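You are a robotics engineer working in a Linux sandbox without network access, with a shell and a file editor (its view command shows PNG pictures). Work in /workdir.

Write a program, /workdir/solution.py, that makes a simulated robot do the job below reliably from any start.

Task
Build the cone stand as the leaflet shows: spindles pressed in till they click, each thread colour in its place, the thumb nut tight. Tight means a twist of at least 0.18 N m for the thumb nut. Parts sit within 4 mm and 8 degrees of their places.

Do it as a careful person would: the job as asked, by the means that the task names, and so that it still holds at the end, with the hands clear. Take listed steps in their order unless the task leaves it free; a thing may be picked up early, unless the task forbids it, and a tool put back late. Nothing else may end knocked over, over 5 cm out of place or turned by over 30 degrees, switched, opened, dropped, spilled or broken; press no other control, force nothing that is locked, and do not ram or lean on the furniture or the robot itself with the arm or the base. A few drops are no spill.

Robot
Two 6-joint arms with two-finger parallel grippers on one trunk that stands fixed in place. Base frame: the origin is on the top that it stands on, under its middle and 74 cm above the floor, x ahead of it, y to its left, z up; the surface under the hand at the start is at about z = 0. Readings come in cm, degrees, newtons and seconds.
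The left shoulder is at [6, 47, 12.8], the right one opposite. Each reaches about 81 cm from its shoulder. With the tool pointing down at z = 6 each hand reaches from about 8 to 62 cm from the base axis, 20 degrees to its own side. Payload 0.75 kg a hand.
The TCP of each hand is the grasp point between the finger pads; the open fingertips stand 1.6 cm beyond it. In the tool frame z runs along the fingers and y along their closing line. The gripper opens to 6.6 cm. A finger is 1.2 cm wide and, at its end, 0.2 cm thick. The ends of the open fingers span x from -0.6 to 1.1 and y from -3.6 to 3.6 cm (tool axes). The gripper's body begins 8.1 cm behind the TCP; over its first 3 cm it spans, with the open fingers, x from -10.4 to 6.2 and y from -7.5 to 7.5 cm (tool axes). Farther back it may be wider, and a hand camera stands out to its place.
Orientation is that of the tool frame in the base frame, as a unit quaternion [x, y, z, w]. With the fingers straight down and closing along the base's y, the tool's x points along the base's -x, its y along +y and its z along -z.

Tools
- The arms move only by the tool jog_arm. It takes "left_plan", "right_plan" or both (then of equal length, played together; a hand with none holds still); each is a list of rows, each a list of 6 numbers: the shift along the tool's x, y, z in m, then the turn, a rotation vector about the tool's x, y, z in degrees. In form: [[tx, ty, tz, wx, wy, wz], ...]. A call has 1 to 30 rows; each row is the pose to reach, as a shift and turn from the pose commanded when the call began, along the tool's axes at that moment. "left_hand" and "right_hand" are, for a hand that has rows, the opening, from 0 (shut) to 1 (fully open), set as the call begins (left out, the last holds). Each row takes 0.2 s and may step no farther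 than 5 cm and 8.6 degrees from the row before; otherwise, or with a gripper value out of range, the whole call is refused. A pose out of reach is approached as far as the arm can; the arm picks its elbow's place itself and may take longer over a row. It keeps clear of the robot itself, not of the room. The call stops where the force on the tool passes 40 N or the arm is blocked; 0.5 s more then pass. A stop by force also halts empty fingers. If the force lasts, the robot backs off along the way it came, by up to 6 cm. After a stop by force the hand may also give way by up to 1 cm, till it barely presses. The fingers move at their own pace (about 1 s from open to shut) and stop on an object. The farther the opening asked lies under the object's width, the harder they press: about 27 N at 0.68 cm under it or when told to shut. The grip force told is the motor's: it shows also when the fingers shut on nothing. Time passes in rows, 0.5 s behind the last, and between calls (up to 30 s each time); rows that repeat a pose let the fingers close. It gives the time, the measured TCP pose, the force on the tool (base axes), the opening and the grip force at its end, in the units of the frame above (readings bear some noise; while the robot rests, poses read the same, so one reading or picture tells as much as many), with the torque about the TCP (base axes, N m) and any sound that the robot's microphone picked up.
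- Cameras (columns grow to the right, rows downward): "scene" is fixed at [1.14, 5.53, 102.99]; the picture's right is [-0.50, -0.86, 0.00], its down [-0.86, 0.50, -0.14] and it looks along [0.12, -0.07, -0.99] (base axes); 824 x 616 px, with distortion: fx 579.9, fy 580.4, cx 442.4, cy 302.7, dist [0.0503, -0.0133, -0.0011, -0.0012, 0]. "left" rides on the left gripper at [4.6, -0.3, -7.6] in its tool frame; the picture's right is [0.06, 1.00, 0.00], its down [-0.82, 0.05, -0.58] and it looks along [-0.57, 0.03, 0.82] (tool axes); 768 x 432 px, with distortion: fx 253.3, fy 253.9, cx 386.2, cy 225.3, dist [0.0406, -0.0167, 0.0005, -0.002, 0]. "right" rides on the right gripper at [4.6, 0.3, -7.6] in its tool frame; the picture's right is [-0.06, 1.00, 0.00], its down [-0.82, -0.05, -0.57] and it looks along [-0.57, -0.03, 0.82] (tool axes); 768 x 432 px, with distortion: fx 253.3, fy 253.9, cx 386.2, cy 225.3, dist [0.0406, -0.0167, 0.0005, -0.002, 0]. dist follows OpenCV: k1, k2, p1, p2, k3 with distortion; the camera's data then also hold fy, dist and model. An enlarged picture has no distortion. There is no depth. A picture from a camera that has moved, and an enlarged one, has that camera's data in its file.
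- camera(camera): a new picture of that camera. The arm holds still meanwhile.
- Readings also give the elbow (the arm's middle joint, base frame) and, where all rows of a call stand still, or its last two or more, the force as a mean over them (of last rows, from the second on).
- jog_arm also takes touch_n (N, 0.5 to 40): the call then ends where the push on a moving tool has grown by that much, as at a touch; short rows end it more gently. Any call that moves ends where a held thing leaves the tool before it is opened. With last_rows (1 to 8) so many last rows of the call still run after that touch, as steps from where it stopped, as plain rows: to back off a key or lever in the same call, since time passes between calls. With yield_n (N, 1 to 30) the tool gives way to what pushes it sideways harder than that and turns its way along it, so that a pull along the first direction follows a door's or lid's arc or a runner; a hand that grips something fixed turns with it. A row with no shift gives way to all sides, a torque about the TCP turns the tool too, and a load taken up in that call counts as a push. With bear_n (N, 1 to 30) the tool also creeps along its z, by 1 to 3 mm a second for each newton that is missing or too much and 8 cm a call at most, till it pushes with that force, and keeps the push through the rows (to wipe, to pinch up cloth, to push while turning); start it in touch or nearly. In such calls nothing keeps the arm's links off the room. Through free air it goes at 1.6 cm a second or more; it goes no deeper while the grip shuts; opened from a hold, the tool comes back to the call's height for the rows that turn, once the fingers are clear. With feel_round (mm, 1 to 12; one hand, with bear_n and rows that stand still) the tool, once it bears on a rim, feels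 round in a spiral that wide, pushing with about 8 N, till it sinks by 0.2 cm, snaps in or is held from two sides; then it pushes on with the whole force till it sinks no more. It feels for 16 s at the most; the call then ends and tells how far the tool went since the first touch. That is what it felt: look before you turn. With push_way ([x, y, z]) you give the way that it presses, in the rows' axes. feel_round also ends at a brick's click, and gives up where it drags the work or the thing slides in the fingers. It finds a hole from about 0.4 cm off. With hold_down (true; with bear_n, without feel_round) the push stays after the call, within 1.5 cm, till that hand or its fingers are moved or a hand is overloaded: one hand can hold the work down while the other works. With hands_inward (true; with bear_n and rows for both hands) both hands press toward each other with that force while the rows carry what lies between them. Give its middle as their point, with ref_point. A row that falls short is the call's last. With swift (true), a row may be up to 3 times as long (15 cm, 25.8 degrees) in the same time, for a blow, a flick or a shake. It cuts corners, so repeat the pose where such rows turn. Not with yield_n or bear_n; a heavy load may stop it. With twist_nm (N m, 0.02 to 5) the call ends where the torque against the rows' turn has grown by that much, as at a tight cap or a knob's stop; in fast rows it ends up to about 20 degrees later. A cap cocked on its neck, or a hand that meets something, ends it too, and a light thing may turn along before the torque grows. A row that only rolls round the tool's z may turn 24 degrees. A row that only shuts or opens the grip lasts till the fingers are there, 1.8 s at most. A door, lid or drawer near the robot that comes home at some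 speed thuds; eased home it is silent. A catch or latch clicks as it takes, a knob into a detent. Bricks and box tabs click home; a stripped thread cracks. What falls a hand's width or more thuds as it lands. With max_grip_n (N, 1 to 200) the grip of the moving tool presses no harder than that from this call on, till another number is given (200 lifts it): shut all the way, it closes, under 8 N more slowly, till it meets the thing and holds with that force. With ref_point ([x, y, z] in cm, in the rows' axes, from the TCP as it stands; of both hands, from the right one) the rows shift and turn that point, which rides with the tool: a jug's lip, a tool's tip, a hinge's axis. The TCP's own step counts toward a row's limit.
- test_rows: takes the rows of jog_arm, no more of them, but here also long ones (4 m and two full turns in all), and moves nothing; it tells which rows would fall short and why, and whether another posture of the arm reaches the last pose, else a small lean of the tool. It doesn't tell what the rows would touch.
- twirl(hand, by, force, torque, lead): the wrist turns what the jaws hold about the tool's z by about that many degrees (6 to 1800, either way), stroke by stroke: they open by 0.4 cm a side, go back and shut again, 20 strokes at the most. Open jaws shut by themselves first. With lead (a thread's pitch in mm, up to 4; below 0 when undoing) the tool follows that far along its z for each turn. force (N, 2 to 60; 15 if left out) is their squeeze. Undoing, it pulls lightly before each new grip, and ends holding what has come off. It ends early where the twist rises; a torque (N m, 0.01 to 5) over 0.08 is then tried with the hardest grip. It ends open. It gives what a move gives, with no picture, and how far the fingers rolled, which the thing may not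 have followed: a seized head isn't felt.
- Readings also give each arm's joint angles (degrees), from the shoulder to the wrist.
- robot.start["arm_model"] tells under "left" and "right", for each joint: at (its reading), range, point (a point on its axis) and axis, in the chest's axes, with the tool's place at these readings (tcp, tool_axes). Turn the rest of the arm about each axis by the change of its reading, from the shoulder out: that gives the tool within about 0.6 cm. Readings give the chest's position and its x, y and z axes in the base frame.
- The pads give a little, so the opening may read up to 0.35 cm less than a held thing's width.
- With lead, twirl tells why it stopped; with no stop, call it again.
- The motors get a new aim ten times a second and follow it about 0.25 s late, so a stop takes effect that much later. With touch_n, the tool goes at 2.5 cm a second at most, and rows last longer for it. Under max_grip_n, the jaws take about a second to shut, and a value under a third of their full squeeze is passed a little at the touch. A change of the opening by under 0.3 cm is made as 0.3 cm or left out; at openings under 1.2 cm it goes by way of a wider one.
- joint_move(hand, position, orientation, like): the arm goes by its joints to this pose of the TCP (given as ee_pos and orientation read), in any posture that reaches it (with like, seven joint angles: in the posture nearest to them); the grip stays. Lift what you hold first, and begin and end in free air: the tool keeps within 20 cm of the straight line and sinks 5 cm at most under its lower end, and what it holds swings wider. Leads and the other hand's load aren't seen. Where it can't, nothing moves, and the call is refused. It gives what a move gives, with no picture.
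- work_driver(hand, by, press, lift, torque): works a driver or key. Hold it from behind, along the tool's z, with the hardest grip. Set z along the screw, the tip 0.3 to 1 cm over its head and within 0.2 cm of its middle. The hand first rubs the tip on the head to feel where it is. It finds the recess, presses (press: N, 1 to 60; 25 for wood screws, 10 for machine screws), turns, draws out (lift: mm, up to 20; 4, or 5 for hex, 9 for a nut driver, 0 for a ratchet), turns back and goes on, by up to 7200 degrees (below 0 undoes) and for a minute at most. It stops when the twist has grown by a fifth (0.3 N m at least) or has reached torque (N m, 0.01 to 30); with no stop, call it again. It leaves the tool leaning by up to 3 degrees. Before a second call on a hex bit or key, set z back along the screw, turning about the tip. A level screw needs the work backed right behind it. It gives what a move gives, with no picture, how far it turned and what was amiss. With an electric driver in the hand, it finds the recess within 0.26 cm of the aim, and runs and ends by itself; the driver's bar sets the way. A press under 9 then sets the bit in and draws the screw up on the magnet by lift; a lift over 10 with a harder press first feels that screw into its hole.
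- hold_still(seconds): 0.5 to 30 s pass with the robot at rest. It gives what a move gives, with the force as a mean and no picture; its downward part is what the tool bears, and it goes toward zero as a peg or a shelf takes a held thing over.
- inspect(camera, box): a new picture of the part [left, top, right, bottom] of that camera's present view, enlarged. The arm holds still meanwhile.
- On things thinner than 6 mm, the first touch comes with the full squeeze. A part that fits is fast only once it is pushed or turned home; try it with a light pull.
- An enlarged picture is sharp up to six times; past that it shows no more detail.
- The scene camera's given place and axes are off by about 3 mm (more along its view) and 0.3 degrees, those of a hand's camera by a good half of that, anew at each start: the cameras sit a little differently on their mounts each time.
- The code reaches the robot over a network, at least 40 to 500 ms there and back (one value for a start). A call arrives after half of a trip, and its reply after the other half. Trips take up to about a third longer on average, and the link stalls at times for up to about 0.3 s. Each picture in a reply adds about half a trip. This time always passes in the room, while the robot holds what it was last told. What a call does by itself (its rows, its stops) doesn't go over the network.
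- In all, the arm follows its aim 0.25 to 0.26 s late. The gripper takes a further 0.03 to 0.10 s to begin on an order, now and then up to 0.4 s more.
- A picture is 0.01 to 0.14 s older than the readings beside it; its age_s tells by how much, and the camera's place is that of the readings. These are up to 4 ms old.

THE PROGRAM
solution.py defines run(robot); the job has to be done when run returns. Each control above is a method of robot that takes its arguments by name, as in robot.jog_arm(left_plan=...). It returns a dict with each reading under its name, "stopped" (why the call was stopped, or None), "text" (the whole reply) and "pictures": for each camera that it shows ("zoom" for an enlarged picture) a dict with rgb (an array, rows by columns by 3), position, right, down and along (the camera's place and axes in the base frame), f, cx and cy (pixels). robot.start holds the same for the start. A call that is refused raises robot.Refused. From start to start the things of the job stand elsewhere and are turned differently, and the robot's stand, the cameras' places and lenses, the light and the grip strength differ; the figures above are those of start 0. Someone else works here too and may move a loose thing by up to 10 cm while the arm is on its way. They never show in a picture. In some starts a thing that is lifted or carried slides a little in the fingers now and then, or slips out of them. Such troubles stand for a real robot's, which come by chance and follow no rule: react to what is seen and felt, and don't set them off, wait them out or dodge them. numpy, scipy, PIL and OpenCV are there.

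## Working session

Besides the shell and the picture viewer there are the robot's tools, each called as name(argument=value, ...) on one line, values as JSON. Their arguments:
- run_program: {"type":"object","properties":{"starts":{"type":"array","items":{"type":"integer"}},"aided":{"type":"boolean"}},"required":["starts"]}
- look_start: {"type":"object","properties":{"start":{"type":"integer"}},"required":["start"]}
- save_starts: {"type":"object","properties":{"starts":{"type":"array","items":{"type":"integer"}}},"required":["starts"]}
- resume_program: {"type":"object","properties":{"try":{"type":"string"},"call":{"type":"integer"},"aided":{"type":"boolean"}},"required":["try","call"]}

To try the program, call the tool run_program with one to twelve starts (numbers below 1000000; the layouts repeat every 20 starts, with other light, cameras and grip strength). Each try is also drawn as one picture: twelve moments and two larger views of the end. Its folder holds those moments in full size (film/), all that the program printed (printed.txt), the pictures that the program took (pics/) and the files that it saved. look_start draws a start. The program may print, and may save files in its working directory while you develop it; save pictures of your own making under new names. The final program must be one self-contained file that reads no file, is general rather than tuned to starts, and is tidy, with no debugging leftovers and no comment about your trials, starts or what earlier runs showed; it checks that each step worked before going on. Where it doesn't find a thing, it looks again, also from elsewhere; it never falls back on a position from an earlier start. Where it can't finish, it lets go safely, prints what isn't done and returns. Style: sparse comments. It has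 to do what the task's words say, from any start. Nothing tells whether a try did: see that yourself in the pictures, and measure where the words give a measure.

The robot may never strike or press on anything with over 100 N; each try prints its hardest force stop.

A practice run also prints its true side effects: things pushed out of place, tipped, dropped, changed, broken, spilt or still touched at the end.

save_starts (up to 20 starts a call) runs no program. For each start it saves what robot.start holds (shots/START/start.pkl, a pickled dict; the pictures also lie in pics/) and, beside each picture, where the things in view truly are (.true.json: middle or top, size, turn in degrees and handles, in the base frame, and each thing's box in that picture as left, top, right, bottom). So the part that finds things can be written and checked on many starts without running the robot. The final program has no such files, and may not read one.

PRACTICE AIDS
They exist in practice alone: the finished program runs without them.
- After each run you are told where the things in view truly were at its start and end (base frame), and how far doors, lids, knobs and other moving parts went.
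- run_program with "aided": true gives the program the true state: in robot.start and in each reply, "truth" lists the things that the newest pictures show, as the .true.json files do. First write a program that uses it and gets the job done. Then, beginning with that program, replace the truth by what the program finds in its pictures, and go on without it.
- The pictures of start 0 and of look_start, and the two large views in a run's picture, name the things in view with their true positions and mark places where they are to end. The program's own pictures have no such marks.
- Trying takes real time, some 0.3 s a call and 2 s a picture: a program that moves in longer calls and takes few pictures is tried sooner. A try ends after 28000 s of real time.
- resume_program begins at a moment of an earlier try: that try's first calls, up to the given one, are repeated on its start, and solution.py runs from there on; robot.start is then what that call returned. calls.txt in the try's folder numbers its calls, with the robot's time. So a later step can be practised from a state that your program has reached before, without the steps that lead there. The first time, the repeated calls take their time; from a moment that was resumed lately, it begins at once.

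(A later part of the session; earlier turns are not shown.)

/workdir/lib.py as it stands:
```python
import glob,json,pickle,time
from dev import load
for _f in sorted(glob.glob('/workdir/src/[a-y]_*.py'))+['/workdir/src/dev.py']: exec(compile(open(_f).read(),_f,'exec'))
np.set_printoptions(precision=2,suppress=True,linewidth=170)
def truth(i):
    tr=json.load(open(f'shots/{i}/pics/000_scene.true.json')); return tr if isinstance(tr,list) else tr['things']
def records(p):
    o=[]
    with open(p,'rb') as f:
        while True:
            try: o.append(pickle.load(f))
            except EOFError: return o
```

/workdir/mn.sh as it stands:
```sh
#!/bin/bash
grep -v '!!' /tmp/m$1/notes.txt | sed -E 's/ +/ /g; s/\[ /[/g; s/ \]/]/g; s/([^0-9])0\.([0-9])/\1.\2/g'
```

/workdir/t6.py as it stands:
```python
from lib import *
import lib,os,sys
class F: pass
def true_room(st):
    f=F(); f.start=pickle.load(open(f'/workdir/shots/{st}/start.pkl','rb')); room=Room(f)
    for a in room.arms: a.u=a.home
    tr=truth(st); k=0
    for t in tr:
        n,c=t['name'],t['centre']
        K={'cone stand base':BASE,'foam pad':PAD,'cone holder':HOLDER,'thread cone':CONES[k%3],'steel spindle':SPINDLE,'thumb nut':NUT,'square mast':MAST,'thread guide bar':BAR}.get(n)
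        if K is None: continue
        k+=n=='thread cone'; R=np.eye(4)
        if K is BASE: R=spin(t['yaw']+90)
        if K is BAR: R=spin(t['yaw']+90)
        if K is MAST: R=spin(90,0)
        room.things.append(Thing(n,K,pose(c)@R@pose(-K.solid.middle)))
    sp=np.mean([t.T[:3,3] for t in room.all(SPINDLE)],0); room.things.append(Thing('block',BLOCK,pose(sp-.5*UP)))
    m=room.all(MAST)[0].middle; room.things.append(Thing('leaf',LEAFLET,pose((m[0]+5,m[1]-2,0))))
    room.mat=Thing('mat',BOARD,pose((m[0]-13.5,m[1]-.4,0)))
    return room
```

```bash
cd /workdir && cat /tmp/o101 /tmp/o104; ./mn.sh 101 | sed -n '/STATE ready/,$p' | grep -v -E 'gauge|trim|watch' | cut -c1-200 | head -50; ./mn.sh 104 | sed -n '/STATE step0/,$p' | grep -v -E 'gauge|trim|watch' | cut -c1-200 | head -30; cat src/g_find.py
```

```text
STATE ready call 23 time 44.6
plan spindle right 1.52 3.2 tilt 20. at [0. 0. 4.] [71.96 43.24 57.08 15.98 66.7 -52.61]
locate spindle .82 [.95 .93] moved [.28 -.15 -.05] z 1.35 free .65 [-.04 .05 -.14]
grip spindle .95 1. [0. 0. 0.] 0
TROUBLE Lost('the spindle is not where it was') call 30
refresh spindle .71 [-3.98 2.81 0.]
again spindle 2 1 [.72 .61 .4 .4 .36 .35] [15.89 13.27 4.85] [0. 0. 1.]
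again spindle 42 1 [.72 .65 .64 .64 .53 .51] [15.84 13.31 4.85] [-0. 0. 1.]
again spindle 12 16 [.85 .68 .65 .58 .55 .52] [15.6 11.39 1.1] [.21 .98 0.]
plan spindle left 2.45 3.2 tilt 35. at [0. 0. 4.] [-48. -13.9 147.23 -51.62 29.26 84.34]
locate spindle .81 [.93 .92] moved [.02 .48 -.08] z 1.32 free .31 [-.01 -.15 -.09]
grip spindle .95 1. [-.03 .02 -.01] 0
lined spindle [.99 .92] [-.29 -.01 .33] [-.15 .11 -.16] release 0.
 sunk -.45 [.01 0.] Fz 0
 is in .94 -.45 [0. .01] .65
 press 6. -1.19 [-.18 .47] Fz 0
CLICK True
SEATED? spindle .85 [0. 0. -0.] [-.22 .4 0.]
STATE step0 call 59 time 112.
plan spindle left .58 3.2 tilt 20. at [0. 0. 4.] [-68.52 -4.37 131.32 5.75 33.12 -12.61]
locate spindle .66 [.59 .59] moved [.07 .03 .04] z 1.45 free 6.13 [-.39 .6 -.02]
grip spindle .95 1. [-.02 -.02 -.01] 0
lined spindle [.99 .95] [.17 -0. .28] [.04 -.25 -.04] release 0.
 sunk -.45 [-0. 0.] Fz 0
 is in .94 -.46 [-.01 .03] 1.35
 press 6. -1.23 [-.14 .44] Fz 0
CLICK True
SEATED? spindle .92 [-0. 0. 0.] [-.05 .09 0.]
STATE step1 call 86 time 158.4
stopover spindle None None
TROUBLE Lost('the spindle is not where it was') call 87
again spindle 2 1 [.8 .75 .68 .5] [15.59 11.38 1.1] [.21 .98 0.]
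again spindle 42 1 [.71 .64 .63 .52 .51 .43] [15.59 11.38 1.1] [.21 .98 0.]
again spindle 12 16 [.81 .76 .69 .66 .63 .41] [15.59 11.38 1.1] [.21 .98 0.]
again spindle 12 16 [.77 .73 .69 .68 .62 .59] [15.59 11.38 1.1] [.21 .98 0.]
again spindle 42 16 [.8 .71 .71 .63 .61 .6] [15.59 11.38 1.1] [.21 .98 0.]
stopover spindle None None
TROUBLE Lost('the spindle is not where it was') call 92
again spindle 2 1 [.76 .71 .59 .42] [16.27 14.21 1.1] [.25 .97 0.]
again spindle 42 1 [.71 .64 .64 .63 .52 .5] [16.27 14.21 1.1] [.25 .97 0.]
again spindle 12 16 [.77 .69 .66 .64 .54 .52] [16.27 14.21 1.1] [.25 .97 -0.]
again spindle 12 16 [.74 .73 .72 .68 .62 .59] [16.27 14.21 1.1] [.25 .97 -0.]
again spindle 42 16 [.71 .64 .63 .61 .58 .55] [16.27 14.21 1.1] [.25 .97 -0.]
again spindle 2 1 [.71 .48] [16.27 14.21 1.1] [.25 .97 -0.]
again spindle 42 1 [.5 .49 .42 .4 .39 .39] [16.27 14.21 1.1] [.25 .97 -0.]
again spindle 12 16 [.48 .47 .41 .4 .39 .37] [16.27 14.21 1.1] [.25 .97 -0.]
again spindle 12 16 [.79 .78 .68 .67 .65 .61] [41.2 -1.48 3.1] [-.03 -1. 0.]
again spindle 42 16 [.79 .77 .75 .7 .62 .55] [41.2 -1.48 3.1] [-.03 -1. 0.]
refresh spindle .71 [1.44 -11.01 0.]
STATE step0 call 50 time 85.2
plan spindle left .12 3.2 tilt 0. at [0. 0. 4.] [-56.47 2.87 120. .22 56.9 3.44]
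locate spindle .85 [.89 .86] moved [-.05 .11 -.02] z 1.3 free .9 [-.05 .06 -.12]
grip spindle .95 1. [-0. -0. -0.] 0
lined spindle [.99 .93] [-.05 -.01 .16] [.09 .06 -.04] release 0.
SEATED? spindle .13 [-0. 0. 0.] [-0. 0. 0.]
SEATED? spindle .1 [0. -0. -0.] [-0. -0. 0.]
TROUBLE Lost('the spindle is not where it was') call 70
refresh spindle .73 [-11.54 -13.5 -0.]
again spindle 2 1 [.59 .44] [31.3 1.85 5.65] [-0. -0. 1.]
again spindle 42 1 [.67 .64 .56 .55 .54 .48] [45.36 -24.44 4.85] [-0. -0. 1.]
again spindle 12 16 [.76 .65 .63 .55 .55 .55] [46.92 10.05 1.1] [.15 .99 -0.]
again spindle 12 16 [.84 .71 .65 .65 .62 .54] [22.85 -10.54 6.85] [-0. -0. 1.]
again spindle 42 16 [.67 .67 .64 .6 .56 .52] [22.85 -10.54 6.85] [-0. -0. 1.]
plan spindle right .63 3.2 tilt 10. at [0. 0. 4.] [65.52 8.75 109.73 -1.24 51.25 6.23]
locate spindle .55 [.2 .2] moved [-.85 -2.33 0.] z 2.6 free 3.7 [-.45 -.83 .74]
locate spindle .55 [.22 .22] moved [-.87 -2.33 0.] z 2.6 free 5.24 [.42 .38 .39]
TROUBLE Lost('the spindle is not where it was') call 78
again spindle 2 1 [.71 .65 .47 .46 .37] [21.61 -11.19 6.85] [-0. 0. 1.]
again spindle 42 1 [.66 .65 .55 .55 .54 .48] [21.61 -11.19 6.85] [-0. 0. 1.]
again spindle 12 16 [.66 .61 .51 .48 .47 .42] [21.61 -11.19 6.85] [-0. 0. 1.]
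again spindle 12 16 [.77 .71 .68 .65 .58 .54] [22.84 -10.52 6.85] [-0. -0. 1.]
again spindle 42 16 [.69 .66 .65 .6 .55 .52] [22.84 -10.52 6.85] [-0. -0. 1.]
again spindle 2 1 [] [22.84 -10.52 6.85] [-0. -0. 1.]
again spindle 42 1 [.66 .48 .47 .46 .44 .44] [22.84 -10.52 6.85] [-0. -0. 1.]
again spindle 12 16 [.55 .34] [22.84 -10.52 6.85] [-0. -0. 1.]
again spindle 12 16 [.88 .86 .78 .76 .63 .62] [45.07 -0. 3.1] [0. -1. -0.]
refresh spindle .65 [.54 -.52 -0.]
stopover spindle None None
TROUBLE Lost('the spindle is not where it was') call 83
# ---------------------------------------------------------------- finding things

def resting(kind, place, yaw, fallen=False, floor=MAT):
    """The pose of a part with its middle over the place, standing or on its side."""
    R = spin(yaw)
    if fallen:
        z0, r0, z1, r1, _ = kind.flanks[0]
        R = R @ spin(90 + np.degrees(np.arctan2(r0 - r1, z1 - z0)), 0)
    T = R @ pose(-kind.solid.middle)
    return pose((*place[:2], floor - put(T, kind.solid.corners)[:, 2].min())) @ T


def refine(view, kind, T, screens, rise=0.3, tilt=0.5, reaches=(0.6, 0.4, 0.25, 0.15)):
    """Fits a part's edges, starting from T. Gives its pose, the share of edges that match and their number."""
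    middle = put(T, kind.solid.middle)
    changes, (matched,) = align([(view, edges_in(view, kind, T, screens), lambda D: inv(view.T) @ about(middle, D[0]) @ T)],
                                [(0.6, 0.6, rise, tilt, tilt, 0.01 if kind.round and T[2, 2] > 0.9 else 5)], reaches)
    return about(middle, changes[0]) @ T, matched.sum() / max(len(matched), 12), matched.sum()


def spot(room, view, kind, poses, radius, but=()):
    """The likeliest part of that kind round the poses that is not known yet: its merit and its pose."""
    def doubt(T):
        middle = put(T, kind.solid.middle)
        missed = sum(other is kind and norm(place - middle) < 2.5 for other, place in room.misses)
        return np.clip(0.02 * (room.off_mat(middle) - 4), 0, 0.15) + 0.08 * missed

    screens, found = room.screens(but), []
    step = 0.6 if norm(kind.solid.high - kind.solid.low) > 16 and kind is not MAST else 0.35
    scanned = sorted(scan(view, kind, poses, radius, step)[:400], key=lambda pair: 2 * doubt(pair[1]) - pair[0])
    for score, T in [(0.7, T) for T in poses if radius < 5] + scanned:
        if len(found) == 6:
            break
        if room.taken(put(T, kind.solid.middle), but) or in_sight(view, put(T, kind.fixed[::3, :3]), screens).mean() < 0.4:
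            continue
        rise, tilt = (0.05, 0.1) if kind is SPINDLE else (0.3, 3 if kind.round else 0.1)
        T, share, _ = refine(view, kind, T, screens, rise, tilt)
        found.append(((score + share) / 2 - doubt(T), T))
    DEV.cands = np.array([f[0] for f in sorted(found, key=lambda pair: -pair[0])])  #dev
    return likeliest(found)


def likeliest(found):
    return max(found, key=lambda pair: pair[0], default=(0, None))


PARTS = [('base', BASE, 1), ('leaflet', LEAFLET, 1), ('spindle block', BLOCK, 1), ('red cone', CONES[0], 1),
         ('yellow cone', CONES[1], 1), ('blue cone', CONES[2], 1), ('guide bar', BAR, 1), ('foam pad', PAD, 3),
         ('cone holder', HOLDER, 3), ('mast', MAST, 1), ('thumb nut', NUT, 1)]


def stances(kind, place, any_way=False, floor=MAT):
    """The ways in which a part may rest at the place: as laid out, or in any way."""
    if kind is LEAFLET:
        return [resting(kind, place, 0, floor=0)]
    if not any_way:
        yaws = (0,) if kind.round or kind is BLOCK else (0, 180)
        return [resting(kind, place, yaw, kind is MAST, floor + 0.7 * (kind is MAST)) for yaw in yaws]
    if kind.round:
        fallen = range(0, 180 if kind is SPINDLE else 360, 12) if kind.flanks else ()
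        return [resting(kind, place, 0, floor=floor)] + [resting(kind, place, yaw, True, floor) for yaw in fallen]
    return [resting(kind, place, yaw, kind is MAST, floor) for yaw in range(0, 360, 5)]


def survey(room, views, least, any_way=False, parts=PARTS):
    """Adds the parts that are still unknown and show in the views. Gives the names of those that stay unknown."""
    missing = []
    for name, kind, count in parts:
        for _ in range(count - len(room.all(kind))):
            place, radius = ((50, 0), 18) if kind is LEAFLET else ((26, 0), 42)
            merit, T = likeliest([spot(room, view, kind, stances(kind, place, any_way), radius) for view in views])
            if merit < least:
                missing.append(name)
                break
            DEV.note('found', name, merit, put(T, kind.solid.middle), heading_of(T[:3, 0]), DEV.cands[:3])  #dev
            room.things.append(Thing(name, kind, T))
            if kind is BLOCK:
                block = room.things[-1]
                room.things += [Thing('spindle', SPINDLE, block.T @ pose((0, y, 0.5)), block) for y in (-4.8, 0, 4.8)]
    return missing


def overview(room, arm):
    """Pictures of the arm's side of the table by its own camera."""
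    for x, y, distance in ((32, 24, 32), (12, 22, 32), (38, 5, 34)):
        target = np.array([x, y * arm.side, 0])
        poses = [sighting(arm, target, heading, tilt, distance) for heading in range(0, 360, 20) for tilt in (0, 15, 30)]
        cloud = room.cloud(arm)
        for T in sorted(poses, key=lambda T: arm.strain(T) + T[2, 2] * 4)[:12]:
            if arm.strain(T) < 9 and room.clearance(arm, arm.joints_for(T), WIDEST, cloud) > 2:
                room.travel(arm, T, WIDEST)
                yield arm.look()
                break


def refresh(room, view):
    """Follows the loose things that have been moved, as far as the view shows them."""
    held = [arm.held for arm in room.arms]
    for thing in room.things:
        if thing.carrier or thing in held or thing.kind is LEAFLET:
            continue
        screens, own = room.screens([thing]), [thing] + room.riders(thing)
        if in_sight(view, put(thing.T, thing.kind.fixed[:, :3]), screens).mean() < 0.5:
            continue
        if refine(view, thing.kind, thing.T, screens, reaches=(0.6, 0.4, 0.25))[1] > 0.5:
            continue
        turns = [0] if thing.kind.round and thing.T[2, 2] > 0.9 else range(-30, 31, 6)
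        merit, T = spot(room, view, thing.kind, [about(thing.middle, spin(a)) @ thing.T for a in turns], 12, own)
        DEV.note('refresh', thing.name, merit, T is not None and (T - thing.T)[:3, 3])  #dev
        if merit > 0.72 and norm(put(T, thing.kind.solid.middle) - thing.middle) > 1.5:
            room.move(thing, T)


def looks_round(room):
    """Pictures of the table: by the scene camera with the arms out of the way, then by the free hands' cameras."""
    for arm in room.arms:
        room.park(arm)
    yield room.scene()
    for arm in room.arms:
        if not arm.held:
            yield from overview(room, arm)
            room.park(arm)


def look_again(room, thing):
    """Finds a thing that has been moved or has fallen, on the mat or on the base."""
    kind, own, best = thing.kind, [thing] + room.riders(thing), (0, None)
    searches = [([thing.T], 2), (stances(kind, room.mat.middle), 42), (stances(kind, thing.middle, True), 12)]
    if kind is not BASE:
        searches += [(stances(kind, room.base.middle, True, room.base.T[2, 3] + PLATE), 12), (stances(kind, room.mat.middle, True), 42)]
    for count, view in enumerate(looks_round(room)):
        refresh(room, view)
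        for poses, radius in searches:
            best = likeliest([best, spot(room, view, kind, poses, radius, own)])
            DEV.note('again', thing.name, radius, len(poses), DEV.cands, best[0] and put(best[1], kind.solid.middle), best[0] and best[1][:3, 2])  #dev
            if best[0] > 0.84:
                break
        if best[0] > 0.8 - 0.03 * count:
            break
    if best[0] > 0.55 and (kind is not BASE or norm((best[1] - thing.T)[:2]) > 1.5):
        room.move(thing, best[1])
```

```bash
cd /workdir && cat m_all.py m_plain.py build.py resume.py; cat src/f_cal.py
```

```text
def nut_test(room, arm, at, grip, first, height):
    dev_save(room, 'tight')
    for squeeze in (8, 12, 16, 22):
        arm.jaws(0, max_grip_n=squeeze)
        for a in (8, 16, 24):
            arm.play([arm.joints_for(at(grip, first - a + k, height)) for k in (4, 0, 0, 0)], touching=True); DEV.nut(arm, 'test %d %d' % (squeeze, a))
        arm.play([arm.pushed] * 3 + [arm.joints_for(at(grip, first - a, height)) for a in (18, 12, 6, 0)], 3.9); DEV.nut(arm, 'test back')
DEV.nut_test = nut_test
run = dev_guard(run)
run = dev_guard(run)
import sys,glob,re
# build.py [final] [main file]
final='final' in sys.argv
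main=[a for a in sys.argv[1:] if a!='final']
s=''.join(open(f).read() for f in sorted(glob.glob('src/[a-y]_*.py')))
if final:
    s=''.join(l for l in s.splitlines(True) if '#dev' not in l).rstrip()+'\n'
else:
    s+='\n'+open('src/dev.py').read()+''.join('\n'+open(m).read() for m in main)
open('solution.py','w').write(s); compile(s,'solution.py','exec'); print(len(s.splitlines()),'lines')
import sys,pickle,base64,subprocess
# resume.py run tag main : embeds a saved state as STATE
raw=open('runs/%s/state_%s.pkl'%(sys.argv[1],sys.argv[2]),'rb').read()
open('/tmp/state_src.py','w').write('import pickle,base64\nSTATE = pickle.loads(base64.b64decode(%r))\n'%base64.b64encode(raw))
subprocess.run(['python3','build.py','/tmp/state_src.py',sys.argv[3]]); print('call',pickle.loads(raw)['calls'])
# ---------------------------------------------------------------- calibration

def fit_fingers(arm, view):
    """Places the camera on the hand by where the fingers show."""
    changes, (matched,) = align([(view, finger_edges(arm.gap), lambda D: inv(arm.told_mount) @ D[0])],
                                [(0.2, 0.2, 0.25, 0.1, 0.1, 0.1)], (0.5, 0.35, 0.2, 0.1, 0.08))
    if matched.mean() > 0.6:
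        arm.mount = pose(-changes[0][:3, 3]) @ arm.told_mount
    DEV.note('fingers', arm.name, changes[0][:3, 3], matched.mean())  #dev


def sighting(arm, target, heading, tilt, distance, off_axis=16):
    """The tool pose from which the camera sees the target just over the fingertips."""
    R = lean(heading, tilt)
    return pose(target - put(R, arm.mount[:3, 3] + distance * spin(-off_axis, 1)[:3, 2]), R)


def find_camera(room, arm, view, base, slack):
    """The camera's true pose from a picture of the base, when it may be turned by up to slack degrees."""
    tone = cv2.GaussianBlur(view.tone('white'), (0, 0), 1.5)
    rim = BASE.fixed[(BASE.fixed[:, 9] == 1)]
    inner, outer = (put(inv(view.T) @ base.T, rim[:, :3] + side * 0.4 * rim[:, 6:9]) for side in (-1, 1))
    sweep = np.arange(-slack, slack + 0.1, 0.7)
    turns = turn(box(sweep, sweep, np.linspace(-slack, slack, 7) * 0.7))
    fingers = np.zeros(tone.shape, np.float32)
    for finger in np.split(hand_solid(round(arm.gap, 1)).corners[:2 * len(FINGER)], 2):
        corners = put(inv(arm.mount), finger[finger[:, 2] > -6])
        cv2.fillConvexPoly(fingers, cv2.convexHull(view.pixels(corners).astype(np.int32)), 1)
    inner, outer = (view.pixels(np.einsum('kij,nj->kni', turns, points)) for points in (inner, outer))
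    clear = view.shows(outer) & (view.sample(inner, fingers) + view.sample(outer, fingers) == 0)
    scores = np.where(clear, np.tanh(view.sample(inner, tone) - view.sample(outer, tone)), 0.4).mean(1)
    view.T = view.T @ pose(R=turns[scores.argmax()].T)
    for spread, reaches in ((1.5, (1.0, 0.7, 0.5, 0.3)), (0.7, (0.3, 0.2, 0.15))):
        M = inv(view.T) @ base.T
        edges = edges_in(view, BASE, base.T, room.screens([base, arm]))
        changes, (matched,) = align([(view, edges, lambda D: inv(D[0]) @ M)], [spread * np.array([1, 1, 1, 3, 3, 3])], reaches)
        view.T = view.T @ changes[0]
    return view.T, matched


def calibrate(room, arm):
    """Learns the joints' offsets from pictures of the base, and gives these."""
    base = room.base
    target = put(base.T, (0, 0, PLATE))
    outward = heading_of(target - arm.shoulder)
    seen, views = [], []

    def misfit(x):
        errors = [x[:6] / 2.5, x[6:] / (0.9, 0.9, 0.3)]
        for u, T, distance in seen:
            error = inv(T) @ pose(x[6:]) @ arm.forward(u + x[:6]) @ arm.mount
            errors += [error[:3, 3] / 0.3, angles(error) / 0.5, (put(error, (0, 0, distance)) - (0, 0, distance)) / 0.15]
        return np.concatenate(errors)

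    for swing, tilt, distance, off_axis in ((0, 15, 30, 22), (55, 10, 25, 18), (0, 42, 27, 16), (-50, 25, 27, 18),
                                            (15, 8, 38, 40), (25, 25, 30, 18), (-25, 15, 32, 25)):
        T = sighting(arm, target, outward + swing * arm.side, tilt, distance, off_axis)
        u = arm.joints_for(T)
        if len(seen) == 5 or not arm.reaches(u) or room.clearance(arm, u, WIDEST, room.cloud(arm)) < 2.5:
            continue
        room.travel(arm, T, WIDEST)
        view = arm.look()
        if not seen:
            fit_fingers(arm, view)
            view.T, view.mount = arm.tool @ arm.mount, arm.mount
        T, matched = find_camera(room, arm, view, base, 8 if len(seen) < 1 else 4)
        DEV.note('cal', arm.name, swing, tilt, matched.mean(), matched.sum(), (T - arm.tool @ arm.mount)[:3, 3], angles(T @ inv(arm.tool @ arm.mount)))  #dev
        if matched.sum() > 45 and matched.mean() > 0.5:
            seen.append((arm.u, T, distance))
            views.append(view)
            x = least_squares(misfit, np.zeros(9), loss='soft_l1').x
            arm.offsets, arm.shift = x[:6], x[6:]
    DEV.note('offsets', arm.name, arm.offsets, arm.shift)  #dev
    DEV.keep('cal', (arm.name, seen, arm.mount))  #dev
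    if len(seen) < 3:
        raise Trouble('the %s camera does not find the base' % arm.name)
    return views
```

```bash
cd /workdir && pkill -f mock.py; python3 build.py m_all.py
```

```text
1992 lines
```

run_program(starts=[100,101,103,104,107,110,111,112,114,117,118,119], aided=true)

```text
start 100: the program ran to its end; ended at 1396 s after 824 calls; force stops 0; side effects: none; picture: runs/020_start100/film.png
truly, at the start (base frame, cm): cone stand base middle [25.7, -1.6, 3.3], turned -91.0 degrees; foam pad middle [23.4, 30.6, 1.1], turned -54.0 degrees; cone holder middle [9.1, -15.5, 2.9], turned 113.0 degrees; thread cone middle [23.2, -20.0, 5.4], turned -91.0 degrees; foam pad middle [24.1, 17.0, 1.1], turned -91.0 degrees; cone holder middle [11.7, -23.9, 2.9], turned -71.0 degrees; thread cone middle [31.4, -19.6, 5.4], turned -63.0 degrees; foam pad middle [32.9, 29.2, 1.1], turned -104.0 degrees; cone holder middle [18.4, -35.9, 2.3], turned 7.0 degrees; thread cone middle [27.8, -28.1, 5.4], turned 156.0 degrees; square mast middle [37.2, -1.4, 2.0], turned 42.0 degrees; thread guide bar middle [11.7, -1.3, 1.2], turned 89.0 degrees; steel spindle middle [14.8, 26.2, 5.4], turned 89.0 degrees; steel spindle middle [14.7, 21.4, 5.4], turned 89.0 degrees; steel spindle middle [14.6, 16.6, 5.4], turned 89.0 degrees; thumb nut middle [36.9, 18.7, 1.4], turned 127.0 degrees
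truly, at the end (base frame, cm): cone stand base middle [26.3, -2.1, 3.3], turned -96.0 degrees; foam pad middle [23.7, -9.6, 3.1], turned 148.0 degrees; thread cone middle [25.1, 5.8, 8.4], turned -113.0 degrees; foam pad middle [24.4, -1.9, 3.1], turned -84.0 degrees; thread cone middle [24.6, -1.9, 8.4], turned -41.0 degrees; foam pad middle [25.2, 5.9, 3.1], turned -110.0 degrees; thread cone middle [23.7, -9.6, 8.4], turned 168.0 degrees; square mast middle [30.7, -2.5, 14.2], turned -96.0 degrees; thread guide bar middle [27.5, -2.2, 23.7], turned -94.0 degrees; thumb nut middle [30.5, -2.4, 25.1], turned 108.0 degrees; blue toddler t-shirt middle [28.9, -50.6, 3.2], its own corners (two of the hem, then the upper outer ends) [[36.8, -50.2, 0.1], [29.6, -51.0, 0.1], [24.0, -40.8, 0.1], [34.4, -58.3, 0.1]], the middle of its top edge [20.5, -48.3, 0.5], 20% lying open; spindle block middle [14.4, 21.5, 1.9], turned -91.0 degrees
Stopped, as a move was refused: row 4 steps farther than a row can; nothing moved. Not done: thumb nut.

start 101: the program ran to its end; ended at 973 s after 354 calls; force stops 0; side effects: none; picture: runs/020_start101/film.png
truly, at the start (base frame, cm): cone stand base middle [31.2, -7.2, 3.3], turned -90.0 degrees; foam pad middle [29.7, 18.5, 1.1], turned 81.0 degrees; cone holder middle [20.8, -33.1, 2.9], turned 18.0 degrees; thread cone middle [29.2, -25.7, 5.4], turned -90.0 degrees; foam pad middle [29.2, 11.3, 1.1], turned -90.0 degrees; cone holder middle [11.6, -23.2, 2.7], turned -89.0 degrees; thread cone middle [37.1, -24.2, 5.4], turned 110.0 degrees; foam pad middle [40.8, 16.1, 1.1], turned -9.0 degrees; cone holder middle [13.4, -29.4, 2.9], turned -24.0 degrees; thread cone middle [32.6, -37.3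, 5.4], turned -8.0 degrees; square mast middle [42.7, -6.8, 2.0], turned 45.0 degrees; thread guide bar middle [17.2, -7.2, 1.2], turned 90.0 degrees; steel spindle middle [19.7, 20.3, 5.4], turned 90.0 degrees; steel spindle middle [19.7, 15.5, 5.4], turned 90.0 degrees; steel spindle middle [19.7, 10.7, 5.4], turned 90.0 degrees; thumb nut middle [38.6, 8.4, 1.4], turned 39.0 degrees
truly, at the end (base frame, cm): cone stand base middle [31.2, -7.2, 3.3], turned -90.0 degrees; foam pad middle [29.3, -15.0, 3.1], turned 36.0 degrees; cone holder middle [29.4, -7.2, 5.9], turned -56.0 degrees; thread cone middle [29.2, -25.7, 5.4], turned -90.0 degrees; foam pad middle [29.4, 0.7, 3.1], turned -78.0 degrees; cone holder middle [11.6, -23.2, 2.6], turned -89.0 degrees; thread cone middle [37.1, -24.2, 5.4], turned 110.0 degrees; foam pad middle [29.4, -7.2, 3.1], turned -25.0 degrees; cone holder middle [29.3, 0.8, 5.9], turned -129.0 degrees; thread cone middle [32.6, -37.3, 5.4], turned -8.0 degrees; square mast middle [42.7, -6.7, 2.0], turned 14.0 degrees; thread guide bar middle [17.2, -7.2, 1.2], turned 90.0 degrees; steel spindle middle [29.3, -7.2, 5.7], turned 88.0 degrees; steel spindle middle [29.3, 0.8, 5.7], turned 89.0 degrees; steel spindle middle [29.3, -15.0, 5.7], turned 46.0 degrees; thumb nut middle [38.6, 8.4, 1.4], turned 39.0 degrees
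CRASH AssertionError()

start 103: the program ran to its end; ended at 659 s after 367 calls; force stops 0; side effects: none; picture: runs/020_start103/film.png
truly, at the start (base frame, cm): cone stand base middle [36.2, -2.2, 3.3], turned -90.0 degrees; foam pad middle [35.9, 26.8, 1.1], turned 155.0 degrees; cone holder middle [28.5, -27.3, 2.9], turned 114.0 degrees; thread cone middle [32.0, -19.3, 5.4], turned -90.0 degrees; foam pad middle [34.9, 17.4, 1.1], turned -77.0 degrees; cone holder middle [11.8, -33.6, 2.3], turned 32.0 degrees; thread cone middle [38.9, -20.8, 5.4], turned 179.0 degrees; foam pad middle [44.5, 31.9, 0.8], turned 93.0 degrees; cone holder middle [31.7, -33.8, 2.9], turned -136.0 degrees; thread cone middle [41.2, -31.6, 5.4], turned 17.0 degrees; square mast middle [47.7, -1.7, 2.0], turned 39.0 degrees; thread guide bar middle [22.2, -2.2, 1.2], turned 90.0 degrees; steel spindle middle [24.7, 25.3, 5.4], turned 90.0 degrees; steel spindle middle [24.7, 20.5, 5.4], turned 90.0 degrees; steel spindle middle [24.7, 15.7, 5.4], turned 90.0 degrees; thumb nut middle [43.2, 16.3, 1.4], turned 90.0 degrees
truly, at the end (base frame, cm): cone stand base middle [36.2, -2.2, 3.3], turned -90.0 degrees; foam pad middle [37.8, -5.9, 3.1], turned -28.0 degrees; cone holder middle [28.5, -27.3, 2.9], turned 114.0 degrees; thread cone middle [32.0, -19.3, 5.4], turned -90.0 degrees; foam pad middle [34.9, 17.4, 1.1], turned -77.0 degrees; cone holder middle [11.8, -33.6, 2.3], turned 32.0 degrees; thread cone middle [38.9, -20.8, 5.4], turned 179.0 degrees; foam pad middle [44.5, 31.9, 0.8], turned 93.0 degrees; cone holder middle [31.7, -33.8, 2.9], turned -136.0 degrees; thread cone middle [41.2, -31.6, 5.4], turned 17.0 degrees; square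 mast middle [47.7, -1.7, 2.0], turned 10.0 degrees; thread guide bar middle [22.2, -2.2, 1.2], turned 90.0 degrees; steel spindle middle [34.4, -10.0, 5.7], turned 67.0 degrees; steel spindle middle [34.3, -2.1, 5.7], turned 73.0 degrees; steel spindle middle [34.3, 5.7, 5.7], turned 86.0 degrees; thumb nut middle [43.2, 16.3, 1.4], turned 90.0 degrees
CRASH AssertionError()

start 104: the program ran to its end; ended at 1258 s after 777 calls; force stops 0; side effects: none; picture: runs/020_start104/film.png
truly, at the start (base frame, cm): cone stand base middle [35.2, 2.1, 3.3], turned -91.0 degrees; foam pad middle [32.3, 30.7, 1.1], turned 76.0 degrees; cone holder middle [15.1, -16.9, 2.6], turned 128.0 degrees; thread cone middle [32.6, -15.4, 5.4], turned -101.0 degrees; foam pad middle [34.9, 20.0, 1.1], turned -70.0 degrees; cone holder middle [23.4, -10.8, 2.9], turned -103.0 degrees; thread cone middle [42.9, -19.5, 5.4], turned -91.0 degrees; foam pad middle [45.5, 29.3, 1.1], turned 145.0 degrees; cone holder middle [24.3, -27.2, 2.9], turned 57.0 degrees; thread cone middle [45.5, -26.8, 5.4], turned 98.0 degrees; square mast middle [46.7, 2.4, 2.0], turned 31.0 degrees; thread guide bar middle [21.2, 2.3, 1.2], turned 89.0 degrees; steel spindle middle [24.0, 29.8, 5.4], turned 89.0 degrees; steel spindle middle [23.9, 25.0, 5.4], turned 89.0 degrees; steel spindle middle [23.9, 20.2, 5.4], turned 89.0 degrees; thumb nut middle [45.2, 21.4, 1.4], turned -26.0 degrees
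truly, at the end (base frame, cm): cone stand base middle [35.2, 2.2, 3.3], turned -91.0 degrees; foam pad middle [33.3, -5.6, 3.1], turned 45.0 degrees; thread cone middle [33.6, 10.1, 8.4], turned -121.0 degrees; foam pad middle [33.4, 2.2, 3.1], turned -72.0 degrees; thread cone middle [33.5, 2.1, 8.4], turned -76.0 degrees; foam pad middle [33.5, 10.0, 3.1], turned 133.0 degrees; thread cone middle [33.3, -5.7, 8.4], turned 128.0 degrees; square mast middle [39.6, 2.2, 14.2], turned -91.0 degrees; thread guide bar middle [36.4, 2.3, 23.5], turned -91.0 degrees; thumb nut middle [10.8, 35.3, 0.8], turned -166.0 degrees; blue toddler t-shirt middle [38.9, -45.6, 3.2], its own corners (two of the hem, then the upper outer ends) [[46.8, -45.2, 0.1], [39.6, -46.0, 0.1], [34.0, -35.8, 0.1], [44.4, -53.3, 0.1]], the middle of its top edge [30.5, -43.3, 0.5], 20% lying open; spindle block middle [23.9, 24.9, 1.9], turned -91.0 degrees
Stopped, as the fingers missed the thumb nut. Not done: thumb nut.

start 107: the program ran to its end; ended at 1274 s after 519 calls; force stops 0; side effects: none; picture: runs/020_start107/film.png
truly, at the start (base frame, cm): cone stand base middle [25.7, -2.4, 3.3], turned -89.0 degrees; foam pad middle [24.4, 26.1, 1.1], turned -72.0 degrees; thread cone middle [27.2, -19.6, 5.4], turned 4.0 degrees; foam pad middle [23.4, 16.0, 1.1], turned -89.0 degrees; cone holder middle [13.4, -21.3, 2.9], turned 55.0 degrees; thread cone middle [34.0, -23.8, 5.4], turned -89.0 degrees; foam pad middle [37.8, 24.9, 1.1], turned -93.0 degrees; cone holder middle [11.0, -32.1, 2.9], turned 89.0 degrees; thread cone middle [25.5, -35.8, 5.2], turned -22.0 degrees; square mast middle [37.2, -1.8, 2.0], turned 45.0 degrees; thread guide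 bar middle [11.7, -2.7, 1.2], turned 91.0 degrees; steel spindle middle [13.7, 24.9, 5.4], turned 91.0 degrees; steel spindle middle [13.8, 20.1, 5.4], turned 91.0 degrees; steel spindle middle [13.9, 15.3, 5.4], turned 91.0 degrees; thumb nut middle [35.5, 13.4, 1.4], turned 170.0 degrees; cone stand leaflet middle [52.1, -1.5, 13.3], turned -90.0 degrees
truly, at the end (base frame, cm): cone stand base middle [25.7, -2.5, 3.3], turned -89.0 degrees; foam pad middle [23.7, 5.3, 3.1], turned -72.0 degrees; thread cone middle [23.6, 5.1, 8.4], turned 28.0 degrees; foam pad middle [23.9, -2.6, 3.1], turned -89.0 degrees; thread cone middle [23.8, -2.6, 8.4], turned -58.0 degrees; foam pad middle [24.0, -10.3, 3.1], turned -136.0 degrees; cone holder middle [24.0, -10.4, 5.9], turned 60.0 degrees; thread cone middle [25.5, -35.9, 5.2], turned -22.0 degrees; square mast middle [37.2, -1.8, 2.0], turned 27.0 degrees; thread guide bar middle [20.3, -24.1, 1.2], turned 1.0 degrees; steel spindle middle [24.0, -10.3, 5.7], turned 77.0 degrees; thumb nut middle [35.5, 13.4, 1.4], turned 170.0 degrees; blue toddler t-shirt middle [28.9, -50.6, 3.2], its own corners (two of the hem, then the upper outer ends) [[36.8, -50.2, 0.1], [29.6, -51.0, 0.1], [24.0, -40.8, 0.1], [34.4, -58.3, 0.1]], the middle of its top edge [20.5, -48.3, 0.5], 20% lying open; spindle block middle [13.7, 20.0, 1.9], turned -88.0 degrees
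CRASH AssertionError()

start 110: the program ran to its end; ended at 634 s after 324 calls; force stops 0; side effects: none; picture: runs/020_start110/film.png
truly, at the start (base frame, cm): cone stand base middle [36.4, -0.2, 3.3], turned -93.0 degrees; foam pad middle [50.5, 26.5, 1.1], turned -163.0 degrees; cone holder middle [26.7, -23.4, 2.9], turned -25.0 degrees; thread cone middle [34.2, -20.7, 5.4], turned -90.0 degrees; foam pad middle [34.2, 16.3, 1.1], turned -90.0 degrees; cone holder middle [16.1, -19.3, 2.6], turned 92.0 degrees; thread cone middle [44.1, -20.1, 5.4], turned 105.0 degrees; foam pad middle [36.3, 28.1, 1.1], turned 121.0 degrees; cone holder middle [26.0, -31.6, 2.9], turned 72.0 degrees; thread cone middle [37.2, -29.7, 5.4], turned -90.0 degrees; square mast middle [47.7, -1.7, 2.0], turned 45.0 degrees; thread guide bar middle [22.2, -2.2, 1.2], turned 90.0 degrees; steel spindle middle [24.7, 25.3, 5.4], turned 90.0 degrees; steel spindle middle [24.7, 20.5, 5.4], turned 90.0 degrees; steel spindle middle [24.7, 15.7, 5.4], turned 90.0 degrees; thumb nut middle [49.7, 14.4, 1.4], turned 169.0 degrees
truly, at the end (base frame, cm): cone stand base middle [36.4, -0.2, 3.3], turned -93.0 degrees; foam pad middle [35.0, 7.8, 3.1], turned 178.0 degrees; cone holder middle [34.7, -0.1, 5.9], turned -14.0 degrees; thread cone middle [34.2, -20.7, 5.4], turned -90.0 degrees; foam pad middle [34.1, -7.8, 3.1], turned -77.0 degrees; cone holder middle [15.6, -0.1, 1.6], turned -143.0 degrees; thread cone middle [44.1, -20.1, 5.4], turned 105.0 degrees; foam pad middle [34.6, -0.1, 3.1], turned 85.0 degrees; cone holder middle [35.0, 7.8, 5.9], turned 68.0 degrees; thread cone middle [37.2, -29.7, 5.4], turned -90.0 degrees; square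 mast middle [47.7, -1.7, 2.0], turned 23.0 degrees; thread guide bar middle [22.2, -2.2, 1.2], turned 90.0 degrees; steel spindle middle [34.1, -7.8, 5.7], turned 86.0 degrees; steel spindle middle [34.6, -0.1, 5.7], turned 85.0 degrees; steel spindle middle [35.0, 7.9, 5.7], turned 101.0 degrees; thumb nut middle [49.7, 14.4, 1.4], turned 169.0 degrees
CRASH AssertionError()

start 111: the program ran to its end; ended at 188 s after 63 calls; force stops 0; side effects: none; picture: runs/020_start111/film.png
truly, at the start (base frame, cm): cone stand base middle [25.9, -0.7, 3.3], turned -89.0 degrees; foam pad middle [21.8, 26.9, 1.1], turned -167.0 degrees; cone holder middle [11.7, -29.0, 2.9], turned -171.0 degrees; thread cone middle [29.7, -19.2, 5.4], turned 81.0 degrees; foam pad middle [22.8, 16.3, 1.1], turned 164.0 degrees; cone holder middle [5.7, -19.6, 2.5], turned -55.0 degrees; thread cone middle [38.4, -16.3, 5.4], turned 3.0 degrees; foam pad middle [36.9, 30.2, 1.1], turned -119.0 degrees; cone holder middle [18.8, -33.9, 2.6], turned -54.0 degrees; thread cone middle [27.9, -29.8, 5.4], turned -143.0 degrees; square mast middle [37.4, 0.0, 2.0], turned 32.0 degrees; thread guide bar middle [11.9, -0.9, 1.2], turned 91.0 degrees; steel spindle middle [14.0, 26.7, 5.4], turned 91.0 degrees; steel spindle middle [14.1, 21.9, 5.4], turned 91.0 degrees; steel spindle middle [14.1, 17.1, 5.4], turned 91.0 degrees; thumb nut middle [35.3, 14.9, 1.4], turned -14.0 degrees
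truly, at the end (base frame, cm): cone stand base middle [25.9, -0.7, 3.3], turned -89.0 degrees; foam pad middle [21.8, 26.9, 1.1], turned -167.0 degrees; cone holder middle [11.7, -29.0, 2.9], turned -171.0 degrees; thread cone middle [29.7, -19.2, 5.4], turned 81.0 degrees; foam pad middle [22.8, 16.3, 1.1], turned 164.0 degrees; cone holder middle [5.7, -19.6, 2.5], turned -55.0 degrees; thread cone middle [38.4, -16.3, 5.4], turned 3.0 degrees; foam pad middle [36.9, 30.2, 1.1], turned -119.0 degrees; cone holder middle [18.8, -33.9, 2.6], turned -54.0 degrees; thread cone middle [27.9, -29.8, 5.4], turned -143.0 degrees; square mast middle [37.4, 0.0, 2.0], turned 32.0 degrees; thread guide bar middle [11.9, -0.9, 1.2], turned 91.0 degrees; steel spindle middle [14.0, 26.7, 5.4], turned 91.0 degrees; steel spindle middle [14.1, 21.9, 5.4], turned 91.0 degrees; steel spindle middle [14.1, 17.1, 5.4], turned 91.0 degrees; thumb nut middle [35.3, 14.9, 1.4], turned -14.0 degrees
Stopped, as the base is not to be seen. Not done: spindles, foam pads, cone holders, cones, mast, guide bar, thumb nut.

start 112: the program ran to its end; ended at 1224 s after 542 calls; force stops 0; side effects: none; picture: runs/020_start112/film.png
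truly, at the start (base frame, cm): cone stand base middle [34.5, -0.5, 3.3], turned -89.0 degrees; foam pad middle [35.7, 30.7, 1.1], turned -164.0 degrees; cone holder middle [16.9, -25.5, 2.9], turned -99.0 degrees; thread cone middle [33.0, -19.1, 5.4], turned -89.0 degrees; foam pad middle [35.0, 20.3, 1.1], turned 150.0 degrees; cone holder middle [24.4, -27.4, 2.9], turned -4.0 degrees; thread cone middle [46.6, -21.3, 5.4], turned -7.0 degrees; foam pad middle [50.8, 26.6, 0.8], turned -63.0 degrees; cone holder middle [17.5, -35.9, 2.3], turned 111.0 degrees; thread cone middle [40.4, -31.6, 5.4], turned 65.0 degrees; square mast middle [46.0, 0.2, 2.0], turned 32.0 degrees; thread guide bar middle [20.5, -0.9, 1.2], turned 91.0 degrees; steel spindle middle [22.4, 26.7, 5.4], turned 91.0 degrees; steel spindle middle [22.5, 21.9, 5.4], turned 91.0 degrees; steel spindle middle [22.6, 17.1, 5.4], turned 91.0 degrees; thumb nut middle [47.2, 17.4, 1.4], turned -150.0 degrees
truly, at the end (base frame, cm): cone stand base middle [34.6, -0.5, 3.3], turned -89.0 degrees; foam pad middle [32.8, -0.6, 3.1], turned 167.0 degrees; cone holder middle [32.5, 7.3, 5.9], turned -157.0 degrees; thread cone middle [33.0, -19.1, 5.4], turned -89.0 degrees; foam pad middle [32.6, 7.2, 3.1], turned 151.0 degrees; cone holder middle [32.7, -0.7, 5.9], turned -32.0 degrees; thread cone middle [46.7, -21.3, 5.4], turned -7.0 degrees; foam pad middle [32.9, -8.3, 3.1], turned -103.0 degrees; cone holder middle [20.2, -43.3, 2.3], turned 113.0 degrees; thread cone middle [40.4, -31.6, 5.4], turned 65.0 degrees; square mast middle [46.0, 0.2, 2.0], turned 12.0 degrees; thread guide bar middle [20.6, -0.9, 1.2], turned 91.0 degrees; steel spindle middle [32.9, -8.3, 5.7], turned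 78.0 degrees; steel spindle middle [32.7, -0.7, 5.7], turned 87.0 degrees; steel spindle middle [32.5, 7.3, 5.7], turned 92.0 degrees; thumb nut middle [47.2, 17.4, 1.4], turned -150.0 degrees
CRASH AssertionError()

start 114: the program ran to its end; ended at 230 s after 108 calls; force stops 0; side effects: none; picture: runs/020_start114/film.png
truly, at the start (base frame, cm): cone stand base middle [30.4, 3.8, 3.3], turned -88.0 degrees; foam pad middle [31.6, 30.2, 1.1], turned -72.0 degrees; cone holder middle [13.5, -17.5, 2.9], turned 120.0 degrees; thread cone middle [29.0, -14.8, 5.4], turned -88.0 degrees; foam pad middle [27.7, 22.2, 1.1], turned -88.0 degrees; cone holder middle [19.3, -16.4, 2.9], turned -177.0 degrees; thread cone middle [42.1, -14.1, 5.4], turned 121.0 degrees; foam pad middle [40.4, 36.8, 1.0], turned 20.0 degrees; cone holder middle [15.9, -30.2, 2.6], turned 30.0 degrees; thread cone middle [38.7, -29.4, 5.2], turned -169.0 degrees; square mast middle [41.9, 4.6, 2.0], turned 43.0 degrees; thread guide bar middle [16.4, 3.3, 1.2], turned 92.0 degrees; steel spindle middle [17.9, 30.9, 5.4], turned 92.0 degrees; steel spindle middle [18.1, 26.1, 5.4], turned 92.0 degrees; steel spindle middle [18.3, 21.3, 5.4], turned 92.0 degrees; thumb nut middle [36.3, 19.5, 1.4], turned -143.0 degrees
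truly, at the end (base frame, cm): cone stand base middle [30.4, 3.8, 3.3], turned -88.0 degrees; foam pad middle [31.6, 30.2, 1.1], turned -72.0 degrees; cone holder middle [13.5, -17.5, 2.9], turned 120.0 degrees; thread cone middle [29.0, -14.8, 5.4], turned -88.0 degrees; foam pad middle [27.7, 22.2, 1.1], turned -88.0 degrees; cone holder middle [19.3, -16.4, 2.9], turned -177.0 degrees; thread cone middle [42.1, -14.1, 5.4], turned 121.0 degrees; foam pad middle [40.4, 36.8, 1.0], turned 20.0 degrees; cone holder middle [15.9, -30.2, 2.6], turned 30.0 degrees; thread cone middle [38.7, -29.4, 5.2], turned -169.0 degrees; square mast middle [41.9, 4.6, 2.0], turned 43.0 degrees; thread guide bar middle [16.4, 3.3, 1.2], turned 92.0 degrees; steel spindle middle [17.9, 30.9, 5.4], turned 92.0 degrees; steel spindle middle [18.1, 26.1, 5.4], turned 92.0 degrees; steel spindle middle [18.3, 21.3, 5.4], turned 92.0 degrees; thumb nut middle [36.3, 19.5, 1.4], turned -143.0 degrees
Stopped, as the right arm did not get there: stopped in row 7 (right hand): the arm was blocked; the commanded pose is now the measured one. Not done: spindles, foam pads, cone holders, cones, mast, guide bar, thumb nut.

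start 117: the program ran to its end; ended at 1204 s after 740 calls; force stops 0; side effects: none; picture: runs/020_start117/film.png
truly, at the start (base frame, cm): cone stand base middle [33.7, 2.6, 3.3], turned 88.0 degrees; foam pad middle [27.8, 33.0, 1.1], turned 50.0 degrees; cone holder middle [8.1, -14.9, 2.3], turned 40.0 degrees; thread cone middle [30.8, -14.8, 5.4], turned 56.0 degrees; foam pad middle [29.9, 23.2, 1.1], turned 5.0 degrees; cone holder middle [17.8, -11.9, 2.9], turned 32.0 degrees; thread cone middle [41.3, -18.9, 5.4], turned 0.0 degrees; foam pad middle [38.9, 33.0, 1.1], turned -154.0 degrees; cone holder middle [16.0, -30.6, 2.6], turned 15.0 degrees; thread cone middle [33.2, -28.5, 5.4], turned 16.0 degrees; square mast middle [42.7, 3.2, 2.0], turned 17.0 degrees; thread guide bar middle [17.2, 2.8, 1.2], turned 90.0 degrees; steel spindle middle [19.7, 30.3, 5.4], turned 90.0 degrees; steel spindle middle [19.7, 25.5, 5.4], turned 90.0 degrees; steel spindle middle [19.7, 20.7, 5.4], turned 90.0 degrees; thumb nut middle [36.5, 18.7, 1.4], turned 144.0 degrees
truly, at the end (base frame, cm): cone stand base middle [33.7, 2.6, 3.3], turned 88.0 degrees; foam pad middle [35.8, 10.4, 3.1], turned 31.0 degrees; thread cone middle [35.1, -5.2, 8.4], turned 54.0 degrees; foam pad middle [35.6, 2.5, 3.1], turned 4.0 degrees; thread cone middle [35.7, 2.7, 8.4], turned 11.0 degrees; foam pad middle [35.2, -5.2, 3.1], turned 176.0 degrees; thread cone middle [35.9, 10.6, 8.4], turned -18.0 degrees; square mast middle [32.1, 50.6, 4.2], turned -3.0 degrees; thread guide bar middle [32.6, 60.6, 4.3], turned 177.0 degrees; thumb nut middle [32.7, 61.0, 7.5], turned -175.0 degrees; blue toddler t-shirt middle [33.9, -45.6, 3.2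], its own corners (two of the hem, then the upper outer ends) [[41.8, -45.2, 0.1], [34.6, -46.0, 0.1], [29.0, -35.8, 0.1], [39.4, -53.3, 0.1]], the middle of its top edge [25.5, -43.3, 0.5], 20% lying open; spindle block middle [19.7, 25.6, 1.9], turned -90.0 degrees
Stopped, as the fingers missed the thumb nut. Not done: thumb nut.

start 118: the program ran to its end; ended at 950 s after 442 calls; force stops 0; side effects: none; picture: runs/020_start118/film.png
truly, at the start (base frame, cm): cone stand base middle [26.2, -2.2, 3.3], turned -90.0 degrees; foam pad middle [31.0, 31.7, 0.9], turned -32.0 degrees; cone holder middle [-2.9, -9.7, 2.3], turned 78.0 degrees; thread cone middle [26.5, -23.3, 5.4], turned 29.0 degrees; foam pad middle [25.5, 17.1, 1.1], turned -55.0 degrees; cone holder middle [20.5, -31.7, 2.9], turned -66.0 degrees; thread cone middle [37.4, -21.2, 5.4], turned -50.0 degrees; foam pad middle [39.8, 29.4, 1.1], turned 54.0 degrees; cone holder middle [4.1, -24.2, 2.3], turned -22.0 degrees; thread cone middle [30.0, -32.4, 5.4], turned 5.0 degrees; square mast middle [37.7, -1.7, 2.0], turned 28.0 degrees; thread guide bar middle [12.2, -2.2, 1.2], turned 90.0 degrees; steel spindle middle [14.7, 25.3, 5.4], turned 90.0 degrees; steel spindle middle [14.7, 20.5, 5.4], turned 90.0 degrees; steel spindle middle [14.7, 15.7, 5.4], turned 90.0 degrees; thumb nut middle [35.6, 17.3, 1.4], turned 62.0 degrees
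truly, at the end (base frame, cm): cone stand base middle [26.2, -2.2, 3.3], turned -90.0 degrees; foam pad middle [24.4, -2.2, 3.1], turned -44.0 degrees; cone holder middle [-2.9, -9.7, 2.3], turned 78.0 degrees; thread cone middle [26.5, -23.3, 5.4], turned 29.0 degrees; foam pad middle [24.4, -9.9, 3.1], turned -84.0 degrees; cone holder middle [24.4, -2.0, 5.9], turned -156.0 degrees; thread cone middle [37.4, -21.2, 5.4], turned -50.0 degrees; foam pad middle [24.4, 5.7, 3.1], turned 38.0 degrees; cone holder middle [24.4, 5.8, 5.9], turned -108.0 degrees; thread cone middle [30.0, -32.4, 5.4], turned 5.0 degrees; square mast middle [37.7, -1.7, 2.0], turned 11.0 degrees; thread guide bar middle [12.2, -2.2, 1.2], turned 90.0 degrees; steel spindle middle [24.4, -9.8, 5.7], turned 77.0 degrees; steel spindle middle [24.4, -2.1, 5.7], turned 105.0 degrees; steel spindle middle [24.4, 5.8, 5.7], turned 138.0 degrees; thumb nut middle [35.6, 17.3, 1.4], turned 62.0 degrees
CRASH AssertionError()

start 119: the program ran to its end; ended at 1461 s after 796 calls; force stops 0; side effects: none; picture: runs/020_start119/film.png
truly, at the start (base frame, cm): cone stand base middle [33.2, -2.7, 3.3], turned -91.0 degrees; foam pad middle [46.3, 24.3, 1.0], turned -27.0 degrees; cone holder middle [16.0, -22.2, 2.9], turned 57.0 degrees; thread cone middle [32.1, -19.7, 5.4], turned -161.0 degrees; foam pad middle [29.2, 16.3, 1.1], turned -90.0 degrees; cone holder middle [23.5, -26.6, 2.9], turned -74.0 degrees; thread cone middle [43.1, -21.1, 5.4], turned -80.0 degrees; foam pad middle [35.5, 29.9, 1.1], turned -144.0 degrees; cone holder middle [16.7, -32.9, 2.9], turned 153.0 degrees; thread cone middle [30.5, -32.6, 5.4], turned 174.0 degrees; square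 mast middle [42.7, -1.7, 2.0], turned 14.0 degrees; thread guide bar middle [17.2, -2.2, 1.2], turned 90.0 degrees; steel spindle middle [19.7, 25.3, 5.4], turned 90.0 degrees; steel spindle middle [19.7, 20.5, 5.4], turned 90.0 degrees; steel spindle middle [19.7, 15.7, 5.4], turned 90.0 degrees; thumb nut middle [35.8, 13.5, 1.4], turned -105.0 degrees
truly, at the end (base frame, cm): cone stand base middle [33.2, -2.8, 3.3], turned -92.0 degrees; foam pad middle [31.4, -2.7, 3.1], turned -14.0 degrees; thread cone middle [31.7, 5.2, 8.4], turned 180.0 degrees; foam pad middle [31.8, 5.1, 3.1], turned -78.0 degrees; thread cone middle [31.4, -2.7, 8.4], turned -53.0 degrees; foam pad middle [31.1, -10.5, 3.1], turned 122.0 degrees; thread cone middle [31.2, -10.4, 8.4], turned -158.0 degrees; square mast middle [37.7, -3.0, 14.2], turned -92.0 degrees; thread guide bar middle [34.5, -2.8, 23.6], turned -93.0 degrees; thumb nut middle [37.4, -3.0, 25.1], turned -47.0 degrees; blue toddler t-shirt middle [33.9, -50.6, 3.2], its own corners (two of the hem, then the upper outer ends) [[41.8, -50.1, 0.1], [34.6, -51.0, 0.1], [29.0, -40.8, 0.1], [39.4, -58.3, 0.1]], the middle of its top edge [25.5, -48.3, 0.5], 20% lying open; spindle block middle [19.7, 20.7, 1.9], turned -90.0 degrees
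Stopped, as a move was refused: row 4 steps farther than a row can; nothing moved. Not done: thumb nut.
```

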